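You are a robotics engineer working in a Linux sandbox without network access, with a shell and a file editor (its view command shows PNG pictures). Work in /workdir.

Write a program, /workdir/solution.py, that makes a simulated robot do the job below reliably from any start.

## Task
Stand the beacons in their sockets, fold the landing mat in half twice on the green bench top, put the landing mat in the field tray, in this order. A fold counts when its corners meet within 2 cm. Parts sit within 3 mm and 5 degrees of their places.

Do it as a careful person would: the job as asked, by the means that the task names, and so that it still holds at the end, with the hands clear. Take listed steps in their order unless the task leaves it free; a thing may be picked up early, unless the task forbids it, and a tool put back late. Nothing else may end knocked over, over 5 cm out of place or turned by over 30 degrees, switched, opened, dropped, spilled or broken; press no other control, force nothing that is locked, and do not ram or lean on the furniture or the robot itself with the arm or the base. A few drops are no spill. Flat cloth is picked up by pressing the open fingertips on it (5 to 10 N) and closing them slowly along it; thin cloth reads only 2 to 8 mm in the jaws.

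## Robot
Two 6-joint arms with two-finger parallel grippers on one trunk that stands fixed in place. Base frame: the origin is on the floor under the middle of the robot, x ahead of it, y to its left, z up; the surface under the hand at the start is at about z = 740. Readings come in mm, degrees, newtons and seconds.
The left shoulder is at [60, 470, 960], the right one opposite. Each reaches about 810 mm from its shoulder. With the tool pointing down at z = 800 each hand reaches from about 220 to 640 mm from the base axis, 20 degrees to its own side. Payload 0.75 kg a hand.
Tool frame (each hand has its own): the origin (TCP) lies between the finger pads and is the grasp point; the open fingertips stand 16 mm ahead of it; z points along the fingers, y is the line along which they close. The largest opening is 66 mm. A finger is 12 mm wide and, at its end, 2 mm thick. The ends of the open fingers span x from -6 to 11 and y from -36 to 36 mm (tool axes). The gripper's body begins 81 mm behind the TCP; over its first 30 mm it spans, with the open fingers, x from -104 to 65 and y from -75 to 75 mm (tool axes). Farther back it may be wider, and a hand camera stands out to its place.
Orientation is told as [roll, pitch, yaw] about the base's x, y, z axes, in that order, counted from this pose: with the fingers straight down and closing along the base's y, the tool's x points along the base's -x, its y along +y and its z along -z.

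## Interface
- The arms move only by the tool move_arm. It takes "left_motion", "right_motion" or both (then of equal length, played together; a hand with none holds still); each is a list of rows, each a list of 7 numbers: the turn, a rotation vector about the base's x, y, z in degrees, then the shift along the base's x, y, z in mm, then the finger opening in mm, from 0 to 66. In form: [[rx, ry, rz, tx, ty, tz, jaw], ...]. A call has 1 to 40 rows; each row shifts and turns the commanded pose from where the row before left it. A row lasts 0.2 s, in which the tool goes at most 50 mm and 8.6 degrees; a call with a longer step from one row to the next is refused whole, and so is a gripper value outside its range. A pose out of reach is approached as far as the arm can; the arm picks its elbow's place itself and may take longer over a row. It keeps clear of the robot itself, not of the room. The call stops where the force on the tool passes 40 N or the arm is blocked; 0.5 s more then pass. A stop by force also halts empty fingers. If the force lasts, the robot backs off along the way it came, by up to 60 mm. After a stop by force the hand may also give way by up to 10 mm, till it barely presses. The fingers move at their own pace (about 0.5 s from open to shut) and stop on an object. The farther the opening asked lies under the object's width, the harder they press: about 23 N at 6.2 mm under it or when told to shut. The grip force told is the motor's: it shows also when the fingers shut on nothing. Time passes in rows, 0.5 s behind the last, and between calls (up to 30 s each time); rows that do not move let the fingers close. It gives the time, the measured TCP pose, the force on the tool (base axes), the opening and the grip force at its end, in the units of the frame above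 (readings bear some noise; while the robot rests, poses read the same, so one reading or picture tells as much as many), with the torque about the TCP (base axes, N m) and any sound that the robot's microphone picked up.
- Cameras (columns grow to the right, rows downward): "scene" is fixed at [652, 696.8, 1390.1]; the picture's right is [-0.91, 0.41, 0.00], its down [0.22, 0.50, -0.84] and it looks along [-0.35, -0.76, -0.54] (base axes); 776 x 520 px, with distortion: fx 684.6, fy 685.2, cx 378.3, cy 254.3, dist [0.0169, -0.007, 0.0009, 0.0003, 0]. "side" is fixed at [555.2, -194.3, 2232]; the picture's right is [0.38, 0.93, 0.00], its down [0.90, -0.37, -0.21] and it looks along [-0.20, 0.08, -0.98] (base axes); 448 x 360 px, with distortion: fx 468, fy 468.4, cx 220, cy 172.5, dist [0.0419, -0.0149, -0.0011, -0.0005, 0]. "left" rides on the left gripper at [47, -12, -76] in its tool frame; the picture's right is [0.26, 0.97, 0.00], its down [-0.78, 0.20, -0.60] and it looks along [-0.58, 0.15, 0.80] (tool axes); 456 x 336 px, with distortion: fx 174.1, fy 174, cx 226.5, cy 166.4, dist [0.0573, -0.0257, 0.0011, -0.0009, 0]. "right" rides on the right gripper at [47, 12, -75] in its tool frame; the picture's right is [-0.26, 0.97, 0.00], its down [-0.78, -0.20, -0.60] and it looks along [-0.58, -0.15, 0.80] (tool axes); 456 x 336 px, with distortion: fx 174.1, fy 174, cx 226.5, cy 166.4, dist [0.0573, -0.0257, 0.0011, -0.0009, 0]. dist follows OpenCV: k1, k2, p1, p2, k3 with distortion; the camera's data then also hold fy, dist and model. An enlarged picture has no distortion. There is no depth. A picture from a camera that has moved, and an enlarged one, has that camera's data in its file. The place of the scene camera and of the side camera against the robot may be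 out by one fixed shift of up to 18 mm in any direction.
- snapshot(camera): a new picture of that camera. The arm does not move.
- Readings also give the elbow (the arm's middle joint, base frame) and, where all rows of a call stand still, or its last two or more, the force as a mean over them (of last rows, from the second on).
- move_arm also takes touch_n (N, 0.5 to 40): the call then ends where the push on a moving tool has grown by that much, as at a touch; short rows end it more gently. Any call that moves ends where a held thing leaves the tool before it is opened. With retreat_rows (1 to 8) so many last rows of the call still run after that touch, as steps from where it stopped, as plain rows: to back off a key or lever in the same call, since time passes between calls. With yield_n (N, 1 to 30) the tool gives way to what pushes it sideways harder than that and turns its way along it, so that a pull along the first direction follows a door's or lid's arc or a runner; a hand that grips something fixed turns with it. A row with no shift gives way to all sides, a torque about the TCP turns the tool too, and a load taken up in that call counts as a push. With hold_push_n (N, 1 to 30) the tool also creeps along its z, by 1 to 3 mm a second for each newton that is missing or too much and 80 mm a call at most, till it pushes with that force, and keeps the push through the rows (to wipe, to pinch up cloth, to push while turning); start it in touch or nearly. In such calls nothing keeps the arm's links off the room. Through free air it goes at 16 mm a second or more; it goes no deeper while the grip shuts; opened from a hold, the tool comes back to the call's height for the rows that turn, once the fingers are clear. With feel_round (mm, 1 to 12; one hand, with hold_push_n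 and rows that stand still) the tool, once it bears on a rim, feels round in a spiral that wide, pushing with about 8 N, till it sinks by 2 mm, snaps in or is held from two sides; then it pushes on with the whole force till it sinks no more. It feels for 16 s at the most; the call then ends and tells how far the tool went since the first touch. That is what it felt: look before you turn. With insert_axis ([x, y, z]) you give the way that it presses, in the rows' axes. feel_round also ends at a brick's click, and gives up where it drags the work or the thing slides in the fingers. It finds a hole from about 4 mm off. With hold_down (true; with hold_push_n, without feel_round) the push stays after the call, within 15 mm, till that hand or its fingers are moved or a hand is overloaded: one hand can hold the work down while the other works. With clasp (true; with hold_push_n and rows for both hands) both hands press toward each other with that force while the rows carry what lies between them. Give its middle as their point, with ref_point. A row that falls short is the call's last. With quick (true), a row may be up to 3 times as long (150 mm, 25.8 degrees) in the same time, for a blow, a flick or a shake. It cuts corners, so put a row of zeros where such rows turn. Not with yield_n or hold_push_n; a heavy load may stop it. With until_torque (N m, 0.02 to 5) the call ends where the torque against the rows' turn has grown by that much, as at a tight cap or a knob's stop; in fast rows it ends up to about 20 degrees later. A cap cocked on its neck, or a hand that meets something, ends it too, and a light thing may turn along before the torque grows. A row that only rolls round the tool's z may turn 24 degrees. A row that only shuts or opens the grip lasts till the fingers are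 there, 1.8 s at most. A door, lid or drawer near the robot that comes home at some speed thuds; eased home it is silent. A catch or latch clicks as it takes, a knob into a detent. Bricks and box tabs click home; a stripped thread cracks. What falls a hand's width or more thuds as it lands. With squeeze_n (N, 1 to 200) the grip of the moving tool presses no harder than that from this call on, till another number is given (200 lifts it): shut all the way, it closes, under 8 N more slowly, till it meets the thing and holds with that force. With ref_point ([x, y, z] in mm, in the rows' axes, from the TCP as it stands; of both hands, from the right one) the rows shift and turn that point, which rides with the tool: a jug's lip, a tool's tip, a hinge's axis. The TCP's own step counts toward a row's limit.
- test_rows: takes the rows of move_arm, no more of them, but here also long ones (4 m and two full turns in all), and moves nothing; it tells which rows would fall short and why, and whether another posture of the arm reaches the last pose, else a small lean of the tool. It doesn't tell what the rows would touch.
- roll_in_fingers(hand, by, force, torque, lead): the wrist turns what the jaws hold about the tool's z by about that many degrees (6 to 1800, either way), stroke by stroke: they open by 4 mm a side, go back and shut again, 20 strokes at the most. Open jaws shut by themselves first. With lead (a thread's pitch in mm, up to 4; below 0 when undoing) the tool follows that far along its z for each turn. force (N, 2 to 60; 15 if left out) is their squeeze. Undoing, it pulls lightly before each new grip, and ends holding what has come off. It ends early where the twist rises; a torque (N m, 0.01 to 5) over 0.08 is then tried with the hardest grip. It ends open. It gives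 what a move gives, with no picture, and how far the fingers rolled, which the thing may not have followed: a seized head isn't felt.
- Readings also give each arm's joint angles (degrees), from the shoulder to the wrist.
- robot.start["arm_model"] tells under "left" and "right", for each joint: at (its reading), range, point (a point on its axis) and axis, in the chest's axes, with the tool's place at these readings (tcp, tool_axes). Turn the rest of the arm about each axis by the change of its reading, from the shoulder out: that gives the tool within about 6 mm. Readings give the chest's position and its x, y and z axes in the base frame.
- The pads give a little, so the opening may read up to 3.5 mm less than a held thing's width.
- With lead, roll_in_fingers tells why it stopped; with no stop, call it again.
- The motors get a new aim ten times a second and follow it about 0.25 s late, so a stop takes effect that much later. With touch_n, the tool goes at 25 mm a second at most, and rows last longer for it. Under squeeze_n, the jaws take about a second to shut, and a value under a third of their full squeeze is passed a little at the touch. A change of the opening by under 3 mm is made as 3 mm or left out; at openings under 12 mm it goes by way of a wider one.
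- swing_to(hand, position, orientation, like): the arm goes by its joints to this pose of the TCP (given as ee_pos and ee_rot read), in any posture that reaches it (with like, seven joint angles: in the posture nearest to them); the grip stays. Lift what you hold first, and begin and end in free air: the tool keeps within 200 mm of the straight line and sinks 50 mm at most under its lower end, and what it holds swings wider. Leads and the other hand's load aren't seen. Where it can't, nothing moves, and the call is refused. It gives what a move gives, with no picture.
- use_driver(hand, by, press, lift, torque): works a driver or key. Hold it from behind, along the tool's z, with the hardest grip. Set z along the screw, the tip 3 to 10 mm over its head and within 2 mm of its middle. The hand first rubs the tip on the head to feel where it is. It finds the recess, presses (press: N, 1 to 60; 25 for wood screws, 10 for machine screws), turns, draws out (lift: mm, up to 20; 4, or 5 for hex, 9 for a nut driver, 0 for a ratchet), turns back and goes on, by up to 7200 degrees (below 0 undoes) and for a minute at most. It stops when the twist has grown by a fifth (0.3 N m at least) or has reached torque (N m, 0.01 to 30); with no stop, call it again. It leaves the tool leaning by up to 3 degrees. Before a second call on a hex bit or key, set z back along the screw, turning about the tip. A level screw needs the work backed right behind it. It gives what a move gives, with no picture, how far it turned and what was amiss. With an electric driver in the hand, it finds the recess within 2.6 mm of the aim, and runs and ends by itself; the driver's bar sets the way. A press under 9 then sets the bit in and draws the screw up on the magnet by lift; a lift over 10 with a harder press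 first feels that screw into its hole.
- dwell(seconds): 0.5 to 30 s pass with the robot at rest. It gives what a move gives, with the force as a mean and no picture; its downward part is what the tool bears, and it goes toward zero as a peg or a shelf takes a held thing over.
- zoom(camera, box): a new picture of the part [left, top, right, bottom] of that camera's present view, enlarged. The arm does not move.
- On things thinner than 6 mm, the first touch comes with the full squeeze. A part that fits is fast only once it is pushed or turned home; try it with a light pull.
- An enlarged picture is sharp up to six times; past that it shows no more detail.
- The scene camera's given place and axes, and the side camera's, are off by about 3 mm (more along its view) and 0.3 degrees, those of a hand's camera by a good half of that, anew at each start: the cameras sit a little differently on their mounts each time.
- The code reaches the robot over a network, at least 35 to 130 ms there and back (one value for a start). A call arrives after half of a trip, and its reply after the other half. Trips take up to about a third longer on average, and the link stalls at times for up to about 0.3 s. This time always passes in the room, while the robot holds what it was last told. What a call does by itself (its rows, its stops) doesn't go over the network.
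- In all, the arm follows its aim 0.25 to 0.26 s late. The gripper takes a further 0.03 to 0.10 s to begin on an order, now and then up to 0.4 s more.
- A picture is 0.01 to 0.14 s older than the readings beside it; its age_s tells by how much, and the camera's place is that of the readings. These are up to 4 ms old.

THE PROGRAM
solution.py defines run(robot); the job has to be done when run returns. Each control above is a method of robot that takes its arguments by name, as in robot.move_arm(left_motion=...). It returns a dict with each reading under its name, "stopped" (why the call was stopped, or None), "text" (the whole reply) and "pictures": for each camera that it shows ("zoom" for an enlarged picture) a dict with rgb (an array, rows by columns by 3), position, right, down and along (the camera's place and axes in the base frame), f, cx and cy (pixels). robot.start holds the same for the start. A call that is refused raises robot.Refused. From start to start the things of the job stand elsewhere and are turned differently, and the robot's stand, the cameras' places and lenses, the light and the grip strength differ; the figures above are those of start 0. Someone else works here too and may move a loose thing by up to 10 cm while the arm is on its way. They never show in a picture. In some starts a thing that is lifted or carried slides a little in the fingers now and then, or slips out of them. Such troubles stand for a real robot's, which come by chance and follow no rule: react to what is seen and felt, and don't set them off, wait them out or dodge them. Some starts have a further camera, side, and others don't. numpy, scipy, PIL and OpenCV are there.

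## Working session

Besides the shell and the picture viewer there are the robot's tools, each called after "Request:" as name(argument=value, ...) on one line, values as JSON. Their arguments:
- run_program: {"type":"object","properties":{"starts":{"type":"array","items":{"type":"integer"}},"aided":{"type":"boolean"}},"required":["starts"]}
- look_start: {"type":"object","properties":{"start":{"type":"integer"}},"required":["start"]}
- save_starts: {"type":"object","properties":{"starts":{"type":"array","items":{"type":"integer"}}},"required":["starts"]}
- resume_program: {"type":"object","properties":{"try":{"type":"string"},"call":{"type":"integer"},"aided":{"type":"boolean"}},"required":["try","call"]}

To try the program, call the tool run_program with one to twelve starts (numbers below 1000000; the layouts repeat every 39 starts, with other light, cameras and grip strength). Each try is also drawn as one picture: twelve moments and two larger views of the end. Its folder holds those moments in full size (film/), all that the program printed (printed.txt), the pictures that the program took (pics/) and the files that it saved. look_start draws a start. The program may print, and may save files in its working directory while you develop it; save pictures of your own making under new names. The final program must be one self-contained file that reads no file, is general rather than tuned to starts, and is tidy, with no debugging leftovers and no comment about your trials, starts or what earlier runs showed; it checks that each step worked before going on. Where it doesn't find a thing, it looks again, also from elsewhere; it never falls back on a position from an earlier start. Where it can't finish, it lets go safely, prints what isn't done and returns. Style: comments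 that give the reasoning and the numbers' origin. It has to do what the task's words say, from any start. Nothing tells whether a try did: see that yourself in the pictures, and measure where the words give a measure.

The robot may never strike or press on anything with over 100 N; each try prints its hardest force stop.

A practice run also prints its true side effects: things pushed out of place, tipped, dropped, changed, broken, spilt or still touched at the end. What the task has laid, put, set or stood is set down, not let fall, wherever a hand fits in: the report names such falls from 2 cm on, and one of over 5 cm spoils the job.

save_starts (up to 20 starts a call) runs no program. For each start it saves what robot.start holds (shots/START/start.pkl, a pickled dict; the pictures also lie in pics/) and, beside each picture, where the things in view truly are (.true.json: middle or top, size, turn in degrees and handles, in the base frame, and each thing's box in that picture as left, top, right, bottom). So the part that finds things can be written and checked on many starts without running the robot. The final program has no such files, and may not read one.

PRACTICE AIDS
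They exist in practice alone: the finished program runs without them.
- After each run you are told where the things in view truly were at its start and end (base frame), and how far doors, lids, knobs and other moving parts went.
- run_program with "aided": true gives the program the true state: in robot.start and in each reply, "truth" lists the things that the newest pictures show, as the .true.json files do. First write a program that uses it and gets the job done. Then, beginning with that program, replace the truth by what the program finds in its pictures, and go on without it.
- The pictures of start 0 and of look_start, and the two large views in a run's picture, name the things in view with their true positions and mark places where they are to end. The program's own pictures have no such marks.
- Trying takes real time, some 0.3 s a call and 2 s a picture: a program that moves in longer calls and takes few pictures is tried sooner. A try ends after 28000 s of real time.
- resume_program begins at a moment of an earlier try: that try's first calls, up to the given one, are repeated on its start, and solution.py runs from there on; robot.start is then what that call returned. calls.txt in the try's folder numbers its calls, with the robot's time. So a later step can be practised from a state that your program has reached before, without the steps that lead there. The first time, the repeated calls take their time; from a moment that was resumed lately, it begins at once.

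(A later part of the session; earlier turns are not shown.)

View /workdir/view/a.png

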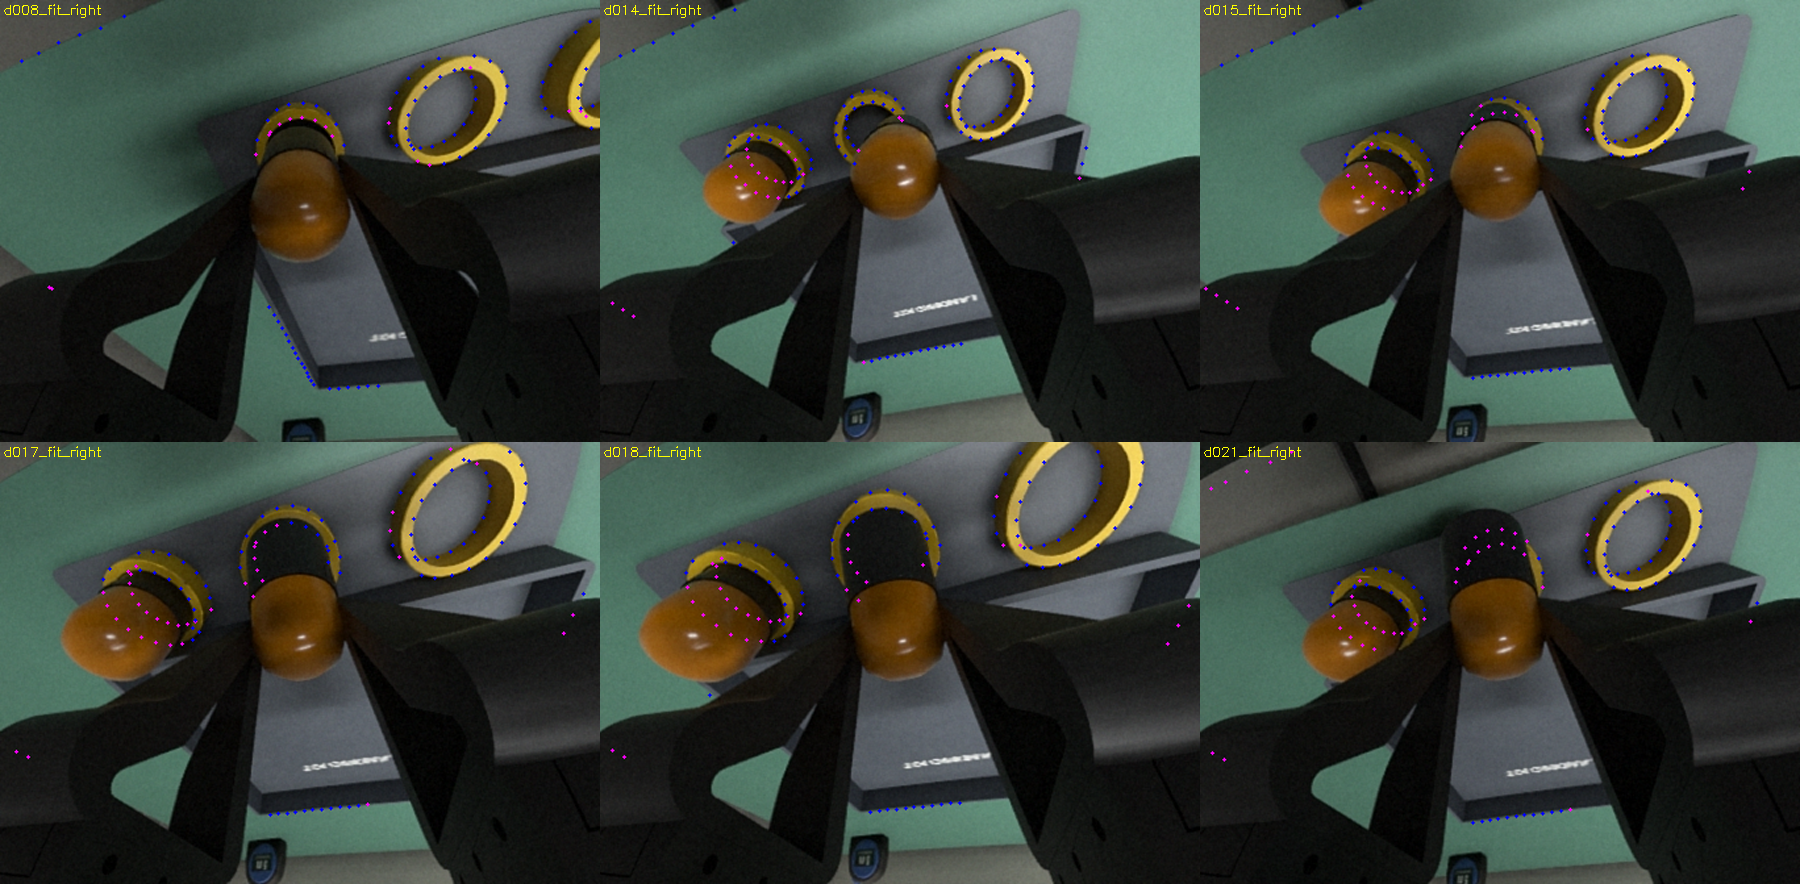

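```bash
cd /workdir && grep -vE '^  (fit|dome)|^   foot' runs/030_start1/log.txt | sed 's/, /,/g' | cut -c1-150 | sed -n '139,400p' | grep -E 'TAKE|SEAT|TROUBLE|FALLEN|beacons|tray side|grip|RIM|thud|force|GAVE|lying' | sed -n '1,70p' | cut -c1-130
```

```text
TAKE [385,-251,740] 0 0
  lying? 0.94 1.07
FALLEN [431,-244,758] [0.99,-0.13] True
  lying? 0.88 0.98
tray side [223.1,-453.2] 1.7
beacons [[463,-122,740],[381,-213,740],[225,-525,744]]
TAKE [381,-213,740] 0 0
TAKE [436,-206,736] 0 0
  lying? 0.00 0.35
SEAT [223.1,-453.2,744.0]
  grip [2.0,-0.5,38.3]
tray side [223.1,-453.1] 1.7
beacons [[463,-122,740],[227,-525,740],[269,-532,740]]
SEAT [223.1,-453.1,744.0]
  grip [1.3,1.2,44.3]
tray side [222.9,-453.2] 1.7
beacons [[463,-122,740],[228,-525,740],[267,-532,744]]
SEAT [222.9,-453.2,744.0]
TROUBLE the beacon is not in the fingers
tray side [223.0,-453.2] 1.7
beacons [[337,-452,744],[463,-122,740],[224,-525,744]]
TAKE [337,-452,744] 0 0
  lying? 0.97 1.13
FALLEN [378,-456,762] [1.0,0.06] True
  lying? 0.82 1.01
tray side [223.0,-453.2] 1.7
beacons [[463,-122,740],[368,-267,740],[228,-525,740]]
TAKE [368,-267,740] 0 0
TAKE [422,-256,737] 0 0
  lying? 0.00 0.34
SEAT [223.0,-453.2,744.0]
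  grip [-0.2,-0.6,37.7]
tray side [223.0,-453.2] 1.7
beacons [[463,-122,740],[228,-525,740],[266,-529,744]]
SEAT [223.0,-453.2,744.0]
  grip [-2.0,1.0,37.5]
tray side [223.0,-453.2] 1.7
beacons [[463,-122,740],[227,-525,740],[266,-529,744]]
SEAT [223.0,-453.2,744.0]
  grip [-2.4,1.5,39.3]
tray side [223.1,-453.2] 1.7
beacons [[463,-122,740],[227,-525,740],[267,-528,744]]
tray side [222.9,-453.2] 1.7
beacons [[463,-122,740],[336,-258,740],[228,-525,740]]
TAKE [336,-258,740] 0 0
TAKE [392,-246,737] 0 0
  lying? 0.00 0.36
SEAT [222.9,-453.2,744.0]
  grip [0.4,-0.7,37.4]
tray side [222.9,-453.2] 1.7
beacons [[463,-122,740],[228,-525,740],[268,-529,744]]
SEAT [222.9,-453.2,744.0]
  grip [-3.4,1.7,43.2]
tray side [223.0,-453.2] 1.7
beacons [[463,-122,740],[227,-525,740],[267,-528,744]]
SEAT [223.0,-453.2,744.0]
  grip [-2.6,1.8,47.4]
tray side [223.0,-453.2] 1.7
beacons [[463,-122,740],[228,-525,740],[267,-529,744]]
tray side [222.9,-453.2] 1.7
beacons [[463,-122,740],[332,-255,740],[227,-525,740]]
TAKE [332,-255,740] 0 0
TAKE [387,-243,737] 0 0
  lying? 0.00 0.36
SEAT [222.9,-453.2,744.0]
  grip [0.4,-0.3,38.4]
tray side [222.9,-453.2] 1.7
beacons [[463,-122,740],[227,-525,740],[267,-528,744]]
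SEAT [222.9,-453.2,744.0]
  grip [-1.4,1.6,39.1]
```

View /workdir/runs/030_start1/film.png

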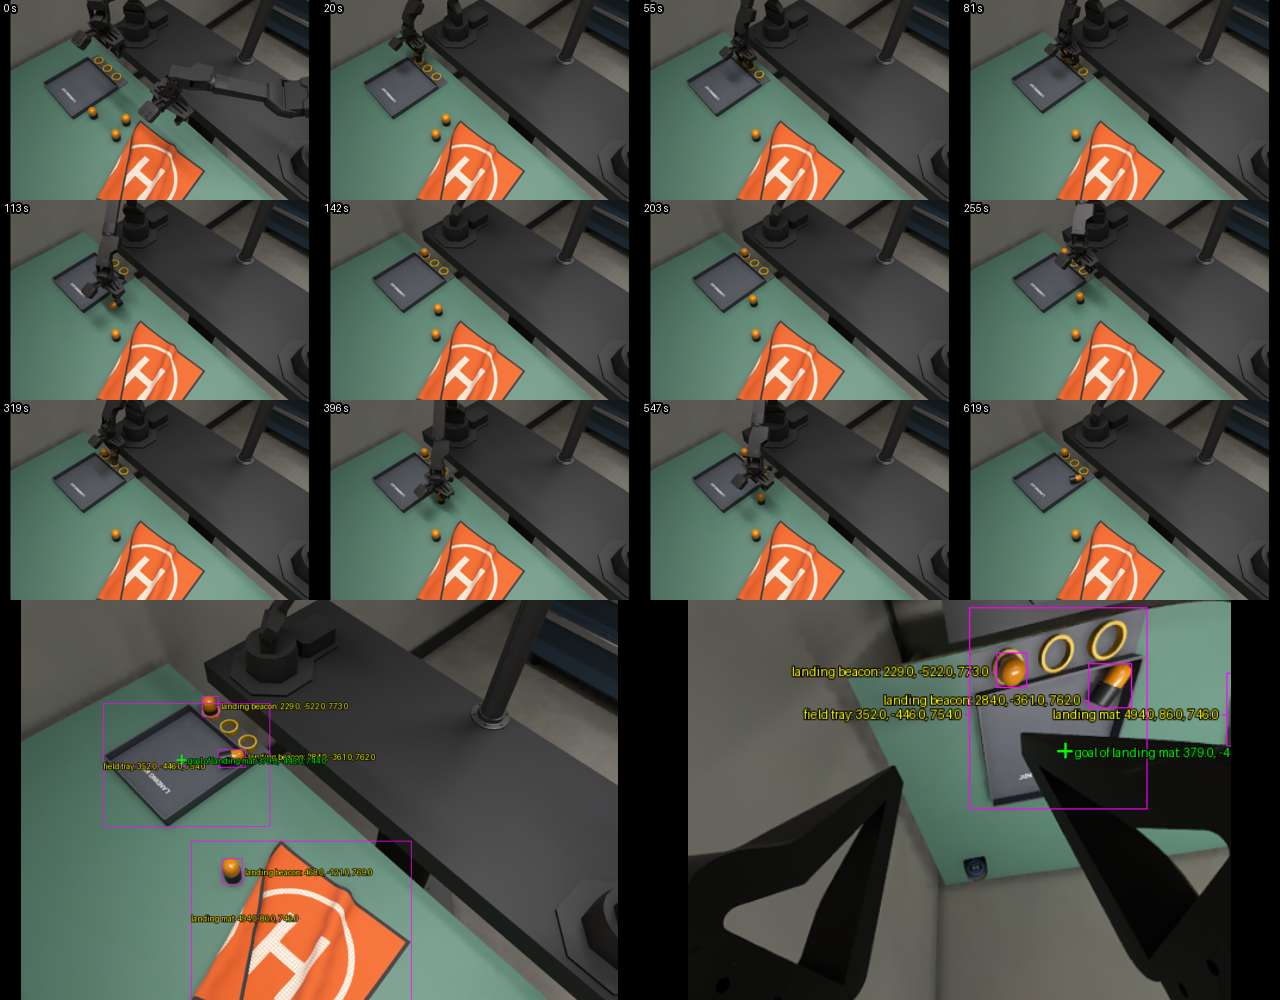

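```bash
cd /workdir; wc -l src/*.py dev/e22.py; cat src/60_fold.py
```

```text
   79 src/05_dev.py
  156 src/10_geometry.py
  252 src/20_vision.py
  196 src/22_kit.py
   64 src/25_mat.py
  174 src/30_rig.py
   86 src/35_room.py
  239 src/40_beacons.py
  162 src/50_pinch.py
  211 src/60_fold.py
   24 dev/e22.py
 1643 total


# ---------------------------------------------------------------- steps 2 and 3: the mat

OUTWARD = {"left": 1, "right": -1}
MIDLINE = 72.0         # y of the first fold: both hands can then reach the strip's right end


class Folding:
    """Spreads the mat, folds it twice and takes it to the tray. The mat lies rumpled, with a
    corner turned over, so it is first hung up by its near edge and laid down flat."""

    def __init__(self, rig, room):
        self.rig, self.room = rig, room
        self.pincher = Pincher(rig, room)

    def look(self, *region):
        self.rig.park()
        mat = self.room.look_at_mat(*region)
        if mat.outline is None:
            raise Trouble("the mat was not found")
        return mat

    def move(self, poses, **options):
        """Carry the mat through a list of poses of both hands."""
        self.rig.follow({side: [pose[side] for pose in poses] for side in poses[0]}, **options)
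        self.check(poses[0])

    def check(self, sides):
        if any(self.rig.opening(side) < CLOTH for side in sides):
            raise Trouble("the mat slipped out of the fingers")

    # ---- spreading

    @staticmethod
    def near_holds(mat):
        corners = sorted(sorted(mat.corners(), key=lambda c: c.tip[0])[:2], key=lambda c: -c.tip[1])
        return {side: Hold(c.tip, way(heading_of(c.inward) - 45 * OUTWARD[side]),
                           way(heading_of(c.inward) + 45 * OUTWARD[side]), DEV['inset'], jaws=DEV['jaws1']).within_reach(side)
                for side, c in zip(SIDES, corners)}

    def draw_clear(self, mat, holds, lack):
        """Draw the mat away from the robot's stand by a fingertip on its far side; pushing it
        would crease it."""
        rig = self.rig
        far = sorted(sorted(mat.corners(), key=lambda c: c.tip[0])[2:], key=lambda c: -c.tip[1])
        point = far[0].tip + 85 * unit(far[1].tip - far[0].tip) + 26 * unit(holds["left"].tip - far[0].tip)
        pull = unit(sum(max(lack[side], 0) * unit(point - holds[side].tip) for side in SIDES))
        pull = at_height(pull * (max(lack.values()) + 22) / pull[0], 0)
        point = at_height(point, BENCH + 1)
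        pose = tips_at(point, reaching("left", point + pull, tool_axes(heading_of(point - SHOULDER["left"]))).R)
        rig.go({"left": pose.shifted(100 * UP)}, step=48.0, jaws={"left": 14})
        rig.hand_view("left", self.room.marks)
        for height in (45, 16):
            rig.go({"left": pose.shifted(height * UP)})
        rig.hold_still(["left"], 10, hold_push_n=4, insert_axis=DOWN)
        rig.go({"left": rig.pose("left").shifted(pull)}, step=10.0, hold_push_n=4, insert_axis=DOWN)
        rig.rise(["left"], 80, 30.0)
        say('PREDRAG', rnd(list(lack.values())), rnd(point), rnd(pull))  #DEV

    def take_near_edge(self):
        for _ in range(4):
            mat = self.look()
            holds = self.near_holds(mat)
            lack = {side: 9 - stand_clearance(hold.pose()) for side, hold in holds.items()}
            if max(lack.values()) < 0:
                return self.pincher.take(holds)
            self.draw_clear(mat, holds, lack)
        raise Trouble("the mat lies too close to the robot")

    def spread(self, span):
        """Hang the mat up, far out, and draw it toward the robot so that it lands edge first."""
        def both(x, height, slack=0.0):
            return {side: reaching(side, np.array([x, MIDLINE + out * (span - slack) / 2, BENCH + height]),
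                                   tool_axes(-90 * out)) for side, out in OUTWARD.items()}

        self.move([{side: self.rig.pose(side).shifted([30, 0, 130]) for side in SIDES}], step=30.0)
        self.move([both(420, 300, 20), both(490, 375, 10), both(575, 365)], step=30.0)
        self.rig.hold_still(SIDES, 5)
        self.move([both(472, 285), both(270, 150), both(208, 140)], step=25.0)
        dev_state(self.rig, 'LAID', (350, -160), (560, 340))  #DEV

    # ---- folding

    def fold_over(self, targets, length, over):
        """Lay the held edge on the far one, along an arc about the crease that is to form.
        `targets` are the far corners, each with its way out, for the hands that look for them;
        `over(back, height)` gives both poses that far short of the targets."""
        rig = self.rig

        def arc(angle):
            forward, height = (length / 2 - 14) * way(angle)
            return length / 2 - forward, height

        for points, reach in (((arc(100), arc(80)), 80), ((arc(50),), 45), (((36, 58),), 22)):
            self.move([over(*point) for point in points], step=22.0)
            for side, (guess, outward) in targets.items():
                tip = corner_near(rig.hand_view(side)[0], guess, outward, reach)
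                targets[side] = guess if tip is None else tip, outward
                say('AIM', side, tip is not None, rnd(targets[side][0]), 'nearest true', rnd(min(own()[:, :2] - targets[side][0], key=norm)))  #DEV
        self.move([over(DEV["flop"] + 4, 30)], step=18.0)
        self.move([over(DEV['flop'], 14)])
        rig.settle(over(DEV['flop'], DEV['low']), within=2.5, degrees=2, tries=2)
        self.check(SIDES)
        dev_state(rig, 'BEFORE', hands=list(targets)); say('  aim', rnd([t[0] for t in targets.values()]))  #DEV
        rig.set_jaws(dict.fromkeys(SIDES, 10))
        if DEV['wipe']:
            ahead = over(DEV['flop'] - DEV['wipe'], DEV['low'])
            rig.go(ahead, step=9.0)
            dev_state(rig, 'WIPED')  #DEV
        rig.rise(SIDES, 90, 20.0)

    def fold_once(self):
        holds = self.take_near_edge()
        insets = {side: hold.inset + 1 for side, hold in holds.items()}
        span = MAT + 2 - sum(insets.values())
        self.spread(span - 3)
        targets = {side: (np.array([420.0, MIDLINE + 172 * out]), np.array([1.0, out])) for side, out in OUTWARD.items()}

        def over(back, height):
            edge = targets["left"][0] - targets["right"][0]
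            along, extra = unit(edge), max(0.0, norm(edge) - sum(insets.values()) - span) / 2
            return {side: reaching(side, at_height(targets[side][0] - out * (insets[side] + extra) * along
                                                   + back * left_of(along), BENCH + height),
                                   tool_axes(heading_of(-out * along))) for side, out in OUTWARD.items()}

        self.fold_over(targets, MAT - holds["left"].bite, over)

    def end_holds(self, strip):
        """The strip is only 155 mm wide. The right hand stands on its open corner; the left leans
        in from the robot's side to the crease, as far as it takes to clear the right."""
        corners = sorted((c.tip for c in strip.corners()), key=lambda p: p[1])
        (crease, pair), far_end = sorted(corners[:2], key=lambda p: p[0]), corners[2:]
        lengthwise = unit(sum(far_end) - crease - pair)
        across = -left_of(lengthwise)

        def holds(left, right):
            return {"left": Hold(crease + 15 * across, across, lengthwise, 0.0, left, DEV['jaws2'], outside=3.0),
                    "right": Hold(pair, across, lengthwise, -15.0, right, DEV['jaws2'], outside=3.0)}

        def margin(holds):
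            poses = {side: hold.pose() for side, hold in holds.items()}
            return min(gap_between(*poses.values()) - 10, stand_clearance(poses["left"]),
                       *(reach_to_spare(*item) + 5 for item in poses.items()), 16)

        holds = max((holds(left, right) for right in range(0, -21, -4) for left in range(16, 43, 2)), key=margin)
        say('F2 holds', rnd([h.edge for h in holds.values()]), [h.lean for h in holds.values()], 'gap', rnd(gap_between(holds["left"].pose(), holds["right"].pose())), 'spare', rnd([reach_to_spare(s, holds[s].pose()) for s in SIDES]), 'stand', rnd(stand_clearance(holds['left'].pose())))  #DEV
        return holds

    def fold_again(self, strip):
        """The right hand cannot reach the strip's left end, so the strip is first drawn to the right."""
        rig = self.rig
        holds = self.end_holds(strip)
        rig.go({side: hold.pose(130).shifted([0, 110 * OUTWARD[side], 0]) for side, hold in holds.items()}, step=48.0)
        DEV['down'] = True  #DEV
        holds = self.pincher.take(holds)
        DEV['down'] = False; brief(rig, 'EASED', 'right')  #DEV
        hold, grip = holds["right"], rig.tips("right")[:2]
        offsets = {"left": 0.985 * (rig.tips("left")[:2] - grip), "right": 0.0}

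        def both(point, height):
            return {side: reaching(side, at_height(point + offsets[side], BENCH + height),
                                   tool_axes(heading_of(hold.along), holds[side].lean), sideways=True) for side in SIDES}

        drawn = grip - (grip[1] + 168) * hold.inward
        self.move([both((grip + drawn) / 2, 60), both(drawn, 120)], step=20.0)
        dev_state(rig, 'DRAWN', hands=['right'])  #DEV
        targets = {"right": (drawn + 215 * hold.inward - hold.inset * hold.along, hold.inward + hold.along)}
        self.fold_over(targets, MAT - 8 - hold.bite,
                       lambda back, height: both(targets["right"][0] + hold.inset * hold.along - back * hold.inward, height))

    def squeeze(self, tip, inward, by, floor=BENCH, sides=SIDES):
        """With the outer finger on a corner that stands out, close the fingers by `by`."""
        rig, jaws = self.rig, float(np.clip(by + 12, 46, 62))
        options = [(side, Hold(tip + jaws / 2 * inward, sense * left_of(inward), inward, 0.0, jaws=jaws, floor=floor, on_edge=False).within_reach(side))
                   for side in sides for sense in (1, -1) if sense * left_of(inward) @ unit(tip - SHOULDER[side][:2]) > -0.3]
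        side, hold = min(options, key=lambda o: abs(o[1].lean) + 20 * max(0, 18 - reach_to_spare(o[0], o[1].pose())))
        self.pincher.level(self.pincher.come_down({side: hold}))
        brief(rig, 'DOWN %s %s %.0f' % (side, rnd(inward, 2), jaws), side)  #DEV
        rest = max(jaws - by, 12.0)
        rig.play({side: [(np.zeros(3), np.zeros(3), jaw) for jaw in (*np.arange(jaws - 4, rest + 2, -4), rest, rest, rest)]},
                 hold_push_n=PUSH, insert_axis=DOWN)
        brief(rig, 'SHUT %.0f' % rig.opening(side), side)  #DEV
        rig.rise([side], 70, 20.0)
        self.room.forget_mat()

    # ---- into the tray

    def stow(self, packet, outward):
        """Taken by its last crease, the packet trails with its layers in place."""
        rig, room = self.rig, self.room
        corners = sorted((c.tip for c in packet.corners()), key=lambda p: p @ outward)
        near, far = sorted(corners[:2], key=lambda p: -p @ left_of(outward))
        along = way(heading_of(outward) - 90 + np.clip(wrap(heading_of(far - near) - heading_of(outward) + 90), -25, 25))
        inward = left_of(along)
        depth = (np.mean(corners[2:], 0) - (near + far) / 2) @ inward
        room.look_at_tray()
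        self.pincher.take({"right": Hold((near + far) / 2, along, inward, 0.0, jaws=DEV['sjaws'], tilt=0.0, outside=6.0).within_reach("right")}, level=False)
        tray = room.tray

        def at(left, height):
            return {"right": tips_at(at_height(tray.middle + left * left_of(tray.ahead), BENCH + height), tool_axes(heading_of(tray.ahead)))}

        end = -(depth / 2 + 5)
        dev_state(rig, 'SPINE')  #DEV
        rig.rise(["right"], 25)
        if DEV['over'] > 50: self.move([at(235, 30), at(160, 58), at(0, 58), at(end + 15, 38)], step=15.0)
        else: self.move([at(200, 20), at(150, 44), at(90, 44), at(40, 26), at(end + 15, 22)], step=15.0)
        rig.settle(at(end, 16), within=3, degrees=2)
        rig.set_jaws({"right": 20})
        rig.rise(["right"], 90, 20.0)
```

```bash
cd /workdir; cat src/50_pinch.py; cat dev/e22.py
```

```text
# ---------------------------------------------------------------- taking hold of cloth

PINCH_JAWS = 46.0      # narrower pinches only push the cloth together; wider ones crease more of it
OUTSIDE = 4.0          # the outer finger stands on the bench, this far off the edge
INSET = 13.0           # from a corner along its edge: the whole 12 mm finger stays on the cloth
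CLOTH = 0.3            # held cloth reads 0.6 mm or more, empty jaws read 0
PUSH = 8.0             # the task's 5 to 10 N
INNER_BEARS = 0.17     # N m: the push on a fingertip 23 mm off the middle gives 0.2 and more


class Hold(NamedTuple):
    """A pinch across an edge of the cloth, `inset` from a corner's tip (0: no corner is near).
    The hand looks along the edge, and comes down with its outer finger lower by `tilt`."""
    tip: np.ndarray
    along: np.ndarray
    inward: np.ndarray
    inset: float = INSET
    lean: float = 0.0
    jaws: float = PINCH_JAWS
    tilt: float = 3.5
    floor: float = BENCH
    on_edge: bool = True
    outside: float = OUTSIDE

    @property
    def edge(self):
        return self.tip + self.inset * self.along

    @property
    def bite(self):
        """The length of cloth that the pinch takes up."""
        return self.jaws - self.outside

    @property
    def axis(self):
        """Turning about this lowers the inner finger."""
        return at_height(left_of(self.inward), 0)

    def pose(self, height=0.0, more_tilt=0.0):
        middle = self.edge + self.on_edge * (self.jaws / 2 - self.outside) * self.inward
        R = turn(-(self.tilt + more_tilt) * self.axis) @ tool_axes(heading_of(self.along), self.lean)
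        return tips_at(at_height(middle, self.floor + height), R)

    def within_reach(self, side):
        """The same pinch with the least lean that lets the arm get there."""
        return min((self._replace(lean=lean) for lean in range(-40, 46, 5)),
                   key=lambda hold: abs(hold.lean) + 20 * max(0, 18 - reach_to_spare(side, hold.pose())))


def corner_near(view, guess, outward, radius):
    """The point of the mat's outline near `guess` that lies farthest `outward`; None if the
    picture doesn't show one with bench round it."""
    plan = Plan([view], guess - 150, guess + 150)
    outline = Mat(plan).outline
    if outline is None or not (norm(outline - guess) < radius).any():
        return None
    near = outline[norm(outline - guess) < radius]
    tip = near[(near @ outward).argmax()].astype(float)
    save_plan('corner', plan, [outline], [guess, tip]); say('  corner d%d' % DEV['n'], rnd(tip), 'was', rnd(guess))  #DEV
    seen = plan.at(morph(plan.known, cv2.MORPH_ERODE, 3), [tip])[0] > 0.5
    return tip if seen and norm(tip - guess) < radius - 3 else None


def edge_near(view, hold):
    """The hold, shifted so that its outer finger just misses the outermost layer."""
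    plan = Plan([view], hold.edge - 110, hold.edge + 110)
    outline = Mat(plan).outline
    if outline is None or not hold.on_edge:
        return hold
    save_plan('edge', plan, [outline], [hold.edge])  #DEV
    across, along = (outline - hold.edge) @ hold.inward, (outline - hold.edge) @ hold.along
    near = (np.abs(along) < 9) & (np.abs(across) < 25) & (plan.at(morph(plan.known, cv2.MORPH_ERODE, 3), outline) > 0.5)
    if near.sum() < 8:
        return hold
    say('  edge d%d off %.1f' % (DEV['n'], np.percentile(across[near], 20)))  #DEV
    return hold._replace(tip=hold.tip + np.percentile(across[near], 20) * hold.inward)


class Pincher:
    """Pinches edges of the mat with one hand or with both at once."""

    def __init__(self, rig, room):
        self.rig, self.room = rig, room

    def pinch(self, holds, level=True):
        rig = self.rig
        holds = self.come_down(holds)
        self.level(holds) if level else self.press(holds, 3.0)
        if DEV.get('down'): brief(rig, 'DOWN', list(holds)[-1])  #DEV
        rig.play({side: [(np.zeros(3), np.zeros(3), jaw) for jaw in (*(hold.jaws - np.arange(4, 25, 4)), 0, 0)]
                  for side, hold in holds.items()}, hold_push_n=PUSH if level else 3.0, insert_axis=DOWN)
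        if DEV.get('down'): brief(rig, 'SHUT %.1f' % rig.opening(list(holds)[-1]), list(holds)[-1])  #DEV
        self.room.forget_mat()
        return holds

    def take(self, holds, level=True):
        """Pinch and ease off the bench. Returns the holds, with the insets as they came out."""
        rig, taken = self.rig, {}
        for attempt in range(3):
            wanted = self.pinch({side: hold for side, hold in holds.items() if side not in taken}, level or attempt > 0)
            insets = {side: (rig.tips(side)[:2] - hold.tip) @ hold.along for side, hold in wanted.items()}
            weak = [side for side in wanted if rig.readings[side + "_finger_force"] < 12]
            if weak:      # the gripper stopped at the first touch
                rig.play({side: [(np.zeros(3), np.zeros(3), jaw) for jaw in (3.5, 0.0)] for side in weak})
            rig.rise(wanted, 20, 12.0)
            say('PINCH', [(s, rig.opening(s), rig.readings[s + '_finger_force'], rnd(insets[s]), rnd(rig.tips(s))) for s in wanted])  #DEV
            taken.update({side: hold._replace(inset=insets[side]) for side, hold in wanted.items()
                          if rig.opening(side) > CLOTH})
            if len(taken) == len(holds):
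                return taken
            holds = {**holds, **wanted}
        raise Trouble("the mat could not be pinched")

    def come_down(self, holds):
        """Close in on the edges by the hands' own pictures. The hands only sink and untilt, since
        the joints' friction shifts a hand whenever it reverses."""
        rig, room = self.rig, self.room
        rig.rise(holds, 70)
        rig.go({side: hold.pose(80, 2) for side, hold in holds.items()}, step=48.0,
               jaws={side: hold.jaws for side, hold in holds.items()}, squeeze_n=20)
        for side, hold in holds.items():
            view = rig.hand_view(side, room.marks)[0]
            tip = corner_near(view, hold.tip, -np.sign(hold.inset) * hold.along - hold.inward, 60) if hold.inset else None
            holds[side] = edge_near(view, hold) if tip is None else hold._replace(tip=tip)
        rig.go({side: hold.pose(45, 2) for side, hold in holds.items()})
        holds = {side: edge_near(rig.hand_view(side, room.marks)[0], hold) for side, hold in holds.items()}
        for height, tilt in ((28, 1.5), (20, 1.0), (15, 0.5), (12, 0.0)):
            rig.go({side: hold.pose(height, tilt) for side, hold in holds.items()})
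        return holds

    def press(self, sides, push=PUSH):
        """The soft arm needs some 25 mm of creep to cross the gap and build up the push."""
        rig = self.rig
        for _ in range(3):
            if not rig.hold_still(sides, 13, hold_push_n=push, hold_down=True, insert_axis=DOWN):
                break

    def level(self, holds):
        """A pinch needs both fingertips down, which takes the closing line level within a degree;
        the readings don't tell it that well. So each hand lands on its outer finger and rolls
        until the torque shows that the inner one bears."""
        rig = self.rig
        self.press(holds)
        rolls, rolled = dict.fromkeys(holds, 0.7), dict.fromkeys(holds, 0)
        for _ in range(18):
            rig.play({side: [(rolls[side] * hold.axis, np.zeros(3), hold.jaws)] + [(np.zeros(3), np.zeros(3), hold.jaws)] * 2
                      for side, hold in holds.items()}, hold_push_n=PUSH, hold_down=True, insert_axis=DOWN)
            for side, hold in holds.items():
                bears = np.array(rig.readings[side + "_torque"]) @ hold.axis < -INNER_BEARS
                DEV.setdefault('T' + side, []).append((rnd(np.degrees(np.arcsin(rig.pose(side).R[:, 2] @ at_height(hold.inward, 0))), 1), rnd(100 * np.array(rig.readings[side + "_torque"]) @ hold.axis)))  #DEV
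                if rolls[side] < 0:
                    rolls[side] = 0.7
                elif rolls[side] and bears:      # at the very first step it may have borne all along
                    rolls[side] = 0.0 if rolled[side] else -3.5
                rolled[side] += 1
            if not any(rolls.values()):
                break
        for side in holds:      # the touch also tells the hand's true height
            say('  LEVEL', side, 'z', rnd(rig.tips(side)[2] - BENCH, 1), 'off', rnd((rig.tips(side)[:2] - holds[side].edge) @ holds[side].inward - holds[side].on_edge * (holds[side].jaws / 2 - holds[side].outside), 1), DEV.pop('T' + side))  #DEV
            rig.error[side] = rig.error[side].shifted((holds[side].floor - rig.tips(side)[2]) * UP)
STARTS = [1, 17, 3, 6, 7, 20, 11, 14, 16, 19, 24, 33]
def run(robot):
    try: job(robot)
    except Trouble as t: say('GAVE UP', t); print('GAVE UP', t)
def job(robot):
    n = STARTS.index(which(robot)); DEV['quiet'] = True
    DEV['jaws1'] = 54.0; DEV['inset'] = (13.0, 9.0)[n // 6]; DEV['sjaws'] = 32.0; DEV['over'] = (58, 44)[n // 2 % 2]
    DEV['low'], DEV['flop'], DEV['wipe'] = ((9, 12, 36), (4, 18, 48))[n % 2]
    DEV['jaws2'] = (66.0, 56.0)[n // 3 % 2]
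    second = ((11, 14, 40), (6, 22, 54), (9, 3, 0))[n % 3]
    say('VAR inset', DEV['inset'], 'low', DEV['low'], 'jaws2', DEV['jaws2'], 'second', second, 'over', DEV['over'])
    rig = Rig(robot); room = Room(rig); room.survey(); set_frame(room, room.look_at_mat())
    Beacons(rig, room).run(); say('BEACONS done', rig.readings['clock'])
    f = Folding(rig, room)
    f.fold_once()
    strip = f.look((200, -200), (600, 320)); t = own(); dev_state(rig, 'F1', (270, -140), (490, 250))
    say('FOLD1 err', rnd(t[0] - t[3]), rnd(t[1] - t[2]), 'open', opened())
    DEV['low'], DEV['flop'], DEV['wipe'] = second
    f.fold_again(strip)
    def look(tag, low=(200, -260), high=(560, 200)):
        packet = f.look(low, high); c = packet.outline.mean(0); dev_state(rig, tag, c - 110, c + 110); report(tag + '='); return packet
    packet = look('F2')
    if spread(own()) > 80: raise Trouble('fold 2')
    f.stow(packet, way(90)); c = room.tray.middle; look('IN', c - 140, c + 140)
```

```bash
cd /workdir; cat src/00*.py src/05_dev.py src/10_geometry.py
```

```text
import pickle, os, time, re
DEV = dict(calls=0, n=0, truth=None, quiet=False)
def rnd(v, k=0):
    import numpy as np
    v = np.round(np.asarray(v, float), k)
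    return (v.astype(int) if k == 0 else v).tolist()
def say(*a):
    with open('log.txt', 'a') as f: print(*a, file=f)
def log_move(rig, rows, options):
    r = rig.readings; out = []
    for h in rows:
        P = rig.pose(h); e = Rotation.from_matrix(P.R @ FINGERS_DOWN).as_euler('xyz', degrees=True)
        out.append(('%s %s %s F%s o%.1f g%.0f' % (h[0], rnd(P.p, 1), rnd(e, 1), rnd(r[h + '_force']), r[h + '_opening'], r[h + '_finger_force'])).replace(', ', ','))
    DEV['calls'] += 1
    n = len(next(iter(rows.values())))
    if r['clock'] - DEV.get('clock', 0) < 0.2 * n + 0.3 or 'short' in r['text'] or 'left the' in r['text']: say('  TEXT', n, 'rows:', ' / '.join(l for l in r['text'].splitlines() if not re.match(r'(left_|right_|chest|clock)', l))[:400])
    DEV['clock'] = r['clock']
    say(' %d t=%.0f' % (DEV['calls'], r['clock']), ' | '.join(out), ' '.join(k for k in options if k != 'insert_axis'), (r['stopped'] or '')[:110], r.get('sound') or '')
def log_truth(reply):
    DEV['calls'] += 1
    t = reply.get('truth')
    if t:
        t = t['things'] if isinstance(t, dict) else t
        DEV['truth'] = t
        for m in t:
            if m['name'] == 'landing mat' and m['own_corners'] != DEV.get('mat'):
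                DEV['mat'] = m['own_corners']; say('  TRUE mat', rnd(m['own_corners']), 'top', m['top_z'], 'open', m['lies_open'])
def log_fit(rig, side, view, marks, fit):
    say(('  fit d%d %s %s %s sd%s %d/%d' % (DEV['n'] + 1, side, rnd(fit.turn, 1), rnd(fit.shift), rnd(fit.spread[:3], 1) + rnd(fit.spread[3:]), fit.met.sum(), fit.in_sight.sum())).replace(', ', ','))
    im = view.rgb.copy(); uv = marks_in_picture(view, marks)[1]
    for (u, v), ok in zip(uv[fit.in_sight], fit.met[fit.in_sight]): cv2.circle(im, (int(round(u)), int(round(v))), 1, (0, 0, 255) if ok else (255, 0, 255), -1)
    save('fit_' + side, im)
def save(name, im):
    DEV['n'] += 1
    cv2.imwrite('d%03d_%s.png' % (DEV['n'], name), np.clip(im, 0, 255).astype(np.uint8)[..., ::-1])
def save_plan(name, plan, lines=(), dots=()):
    im = np.clip(plan.rgb, 0, 255).astype(np.uint8)
    for l in lines: cv2.polylines(im, [np.round(np.asarray(l) - plan.low).astype(np.int32)], False, (0, 255, 255), 1)
    for d in dots: cv2.circle(im, tuple(int(x) for x in np.round(np.asarray(d)[:2] - plan.low)), 3, (255, 0, 255), -1)
    save(name, im.transpose(1, 0, 2)[::-1, ::-1])
def log_dome(view, foot, uv, offset):
    if norm(foot - view.eye) > 400: return
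    say('  dome d%d' % (DEV['n'] + 1), rnd(foot, 1), 'n', len(offset), 'rms %.2f' % np.sqrt(np.mean(offset**2)))
    if DEV['quiet']: return
    im = cv2.resize(view.rgb, None, fx=2, fy=2, interpolation=cv2.INTER_CUBIC)
    cv2.polylines(im, [np.round(silhouette(view, foot + BEACON) * 2 + 0.5).astype(np.int32)], True, (0, 255, 255), 1)
    for u, v in uv: cv2.circle(im, (int(round(2 * u + .5)), int(round(2 * v + .5))), 1, (0, 0, 255), -1)
    save('dome', im)
def own():
    """True corners in the program's frame."""
    t = np.array(DEV['mat'], float); (y0, d0), (y1, d1) = DEV['frame']
    t[:, :2] += d0 + np.outer((t[:, 1] - y0) / (y1 - y0), d1 - d0); t[:, 2] -= 740
    return t
def set_frame(room, mat):
    ty = min((-445, -495, -545), key=lambda y: abs(y - room.tray.origin[1])); c0 = np.array(DEV['mat'][0][:2])
    seen = min((c.tip for c in mat.corners()), key=lambda p: np.linalg.norm(p - c0)); d0 = room.tray.origin - [273, ty]
    DEV['frame'] = (ty, d0), (c0[1], (seen - c0 + d0) / 2 if np.linalg.norm(seen - c0 - d0) < 14 else d0); say('frame', rnd(d0), rnd(seen - c0))
def keep(tag, rig, views, **extra):
    DEV['k'] = DEV.get('k', 0) + 1
    d = dict(views=[{k: v for k, v in w.__dict__.items() if k not in ('smooth', 'masks', 'levels')} for w in views], own=own() if 'frame' in DEV and 'mat' in DEV else None,
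             tips={s: rig.tips(s) for s in SIDES}, R={s: rig.pose(s).R for s in SIDES}, **extra)
    pickle.dump(d, open('k%02d_%s.pkl' % (DEV['k'], tag), 'wb'))
def spread(t): return max(np.linalg.norm(p - q) for p in t for q in t)
def opened(): return [m for m in DEV['truth'] if m['name'] == 'landing mat'][0]['lies_open']
def dev_state(rig, tag, low=None, high=None, hands=()):
    views = [rig.fixed_view(n, box(low, high)) for n in rig.fixed] if low is not None else []
    views += [rig.hand_view(s)[0] for s in hands]
    if not views: views = [rig.fixed_view(next(iter(rig.fixed)))]
    keep(tag, rig, views); t = own()
    say(tag, rnd(t), 'tips', rnd([rig.tips(s) - [0, 0, 740] for s in SIDES]), 'far %d' % norm(t[2] - t[3]), 'open', opened())
def report(tag):
    t = own(); say(tag, rnd(t - [*t[:, :2].mean(0), 0]), 'at', rnd(t[:, :2].mean(0)), 'spread', rnd(spread(t)), 'flat', rnd(spread(t[:, :2])), 'open', opened())
LAY = {0: [235, 317], 1: [301, 219], 2: [263, 219], 3: [249, 216], 4: [242, 228], 5: [283, 242], 6: [208, 274], 7: [300, 297], 8: [257, 231], 9: [269, 239], 10: [345, 335], 11: [281, 293], 12: [201, 255], 13: [211, 231], 14: [307, 235], 15: [272, 247], 16: [251, 296], 17: [324, 262], 18: [315, 384], 19: [282, 221], 20: [311, 267], 21: [257, 369], 22: [222, 349], 23: [212, 223], 24: [341, 282], 25: [266, 253], 26: [334, 302], 27: [250, 227], 28: [202, 240], 29: [334, 375], 30: [252, 274], 31: [259, 214], 32: [218, 221], 33: [268, 329], 34: [344, 340], 35: [261, 271], 36: [222, 293], 37: [350, 337], 38: [238, 198]}
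def which(robot):
    t = robot.start['truth']; t = t['things'] if isinstance(t, dict) else t
    c = np.array([m for m in t if m['name'] == 'landing mat'][0]['own_corners'])[0, :2]
    return min(LAY, key=lambda k: norm(c - LAY[k]))
def brief(rig, tag, side):
    rig.hand_view(side); t = own(); say('  ' + tag, rnd(t - [*rig.tips(side)[:2], 0]), 'tips', rnd(rig.tips(side) - [0, 0, 740]), 'spread', rnd(spread(t)))
import copy
import itertools
import re
from functools import cached_property
from typing import NamedTuple

import cv2
import numpy as np
from scipy.spatial.transform import Rotation

# Lengths are in mm, angles in degrees, forces in N; places are in the base frame.
BENCH = 740.0            # height of the bench top, from the task
TIP = 16.0               # the fingertips stand this far ahead of the TCP
WIDE = 66.0              # largest opening
UPPER_ARM, FOREARM, WRIST = 305.8, 300.0, 199.7   # link lengths, from the arm model
SHOULDER = {"left": np.array([60.0, 470.0, 960.0]), "right": np.array([60.0, -470.0, 960.0])}
STAND_FRONT, STAND_TOP = 173.0, 846.0             # the robot's own stand, triangulated in pictures
FINGERS_DOWN = np.diag([-1.0, 1.0, -1.0])         # tool axes at roll = pitch = yaw = 0
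UP = np.array([0.0, 0.0, 1.0])


class Pose(NamedTuple):
    """Place of a TCP and the tool's axes (as columns)."""
    p: np.ndarray
    R: np.ndarray

    def shifted(self, by):
        return Pose(self.p + by, self.R)


def unit(v):
    v = np.asarray(v, float)
    return v / max(np.linalg.norm(v), 1e-9)


def norm(v):
    return np.linalg.norm(v, axis=-1)


def at_height(xy, z):
    return np.array([xy[0], xy[1], z], float)


def way(angle):
    """Level unit vector (x, y) of a heading."""
    return np.array([np.cos(np.radians(angle)), np.sin(np.radians(angle))])


def heading_of(v):
    return float(np.degrees(np.arctan2(v[1], v[0])))


def wrap(angle):
    return (angle + 180.0) % 360.0 - 180.0


def left_of(v):
    """The (x, y) vector or vectors turned a quarter turn to the left."""
    return np.stack([-v[..., 1], v[..., 0]], -1)


def turn(vector):
    return Rotation.from_rotvec(vector, degrees=True).as_matrix()


def turn_vector(R):
    return Rotation.from_matrix(R).as_rotvec(degrees=True)


def tool_axes(heading, lean=0.0):
    """Fingers down, the hand camera looking toward `heading`, the fingertips leaning that way by
    `lean`. The lean is about the closing line, so both fingertips stay at one height."""
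    return Rotation.from_euler("yz", [-lean, heading], degrees=True).as_matrix() @ FINGERS_DOWN


def tips_at(point, R):
    """The pose that has the middle between the fingertips at `point`."""
    return Pose(np.asarray(point, float) - TIP * R[:, 2], R)


def reach_to_spare(side, pose):
    """How much farther out the wrist could go. Joint 2 ends with the upper arm 9 degrees above
    level, which shortens the reach for wrists below that line."""
    d = pose.p - WRIST * pose.R[:, 2] - SHOULDER[side]
    out = np.hypot(d[0], d[1])
    if d[2] > out * np.tan(np.radians(9.0)):
        return UPPER_ARM + FOREARM - np.hypot(out, d[2])
    elbow = UPPER_ARM * way(9.0)
    if out < elbow[0]:
        return FOREARM
    return FOREARM - np.hypot(out - elbow[0], d[2] - elbow[1])


def reaching(side, point, R, sideways=False):
    """The pose with the fingertips at `point` and the axes R, tipped away from the shoulder (or
    only along y) by as little as brings it well within reach."""
    axis = at_height(-left_of(unit((point - SHOULDER[side])[:2] * [not sideways, 1])), 0)
    poses = [tips_at(point, turn(tilt * axis) @ R) for tilt in range(0, 57, 4)]
    return next((pose for pose in poses if reach_to_spare(side, pose) > 20), poses[-1])


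# The hand's bulk as boxes in tool axes: finger rail, hand camera, the housing opposite it, wrist.
HAND_BOXES = np.array([[(-35, -76, -125), (30, 76, -81)], [(30, -32, -100), (66, 32, -60)],
                       [(-104, -28, -150), (-35, 28, -81)], [(-40, -45, -230), (40, 45, -125)]], float)
HAND = np.array([corner for low, high in HAND_BOXES for corner in itertools.product(*zip(low, high))])


def stand_clearance(pose):
    corners = pose.p + HAND @ pose.R.T
    return np.maximum(corners[:, 0] - STAND_FRONT, corners[:, 2] - STAND_TOP).min()


def gap_between(a, b):
    """The gap between two hands, from a grid of points in each to the boxes of the other."""
    grid = np.array(list(itertools.product(np.linspace(0, 1, 6), repeat=3)))
    body = np.vstack([low + (high - low) * grid for low, high in HAND_BOXES])

    def one_way(a, b):
        points = ((a.p + body @ a.R.T - b.p) @ b.R)[:, None]
        return norm(points - np.clip(points, HAND_BOXES[:, 0], HAND_BOXES[:, 1])).min()
    return min(one_way(a, b), one_way(b, a))


def elbow_of(side, pose):
    """The elbow's place (elbow up) for a pose."""
    d = pose.p - WRIST * pose.R[:, 2] - SHOULDER[side]
    out, far = np.hypot(d[0], d[1]), min(norm(d), UPPER_ARM + FOREARM - 1)
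    rise = np.arctan2(d[2], out) + np.arccos((UPPER_ARM**2 + far**2 - FOREARM**2) / (2 * UPPER_ARM * far))
    return SHOULDER[side] + UPPER_ARM * at_height(np.cos(rise) * d[:2] / out, np.sin(rise))


def arm_balls(side, pose):
    """Balls (x, y, z, radius) that cover an arm, to tell what it hides from a camera."""
    wrist, elbow = pose.p - WRIST * pose.R[:, 2], elbow_of(side, pose)
    balls = [(*(a + (b - a) * t), 55.0)
             for a, b in ((SHOULDER[side] - 110 * UP, SHOULDER[side]), (SHOULDER[side], elbow), (elbow, wrist))
             for t in np.linspace(0, 1, 8)]
    hand = [(0, 0, -170, 55), (0, 0, -120, 55), (0, 50, -100, 50), (0, -50, -100, 50), (-75, 0, -120, 55),
            (45, 0, -85, 32), (0, 35, -50, 42), (0, -35, -50, 42), (0, 25, -5, 30), (0, -25, -5, 30)]
    return np.array(balls + [(*(pose.p + pose.R @ ball[:3]), ball[3]) for ball in hand])


def hidden(eye, points, balls):
    """Which points an eye cannot see for the balls or for the robot's stand."""
    d = points - eye
    far = norm(d)
    d = d / far[:, None]
    out = np.zeros(len(points), bool)
    for *middle, radius in balls:
        to = np.array(middle) - eye
        along = d @ to
        out |= (along > 0) & (along < far + radius) & (to @ to - along**2 < radius**2)
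    if eye[2] > STAND_TOP:
        crossing = eye[0] + d[:, 0] * (STAND_TOP - eye[2]) / np.minimum(d[:, 2], -1e-6)
        out |= crossing < STAND_FRONT + 4
    return outcat: 'src/00*.py': No such file or directory
```

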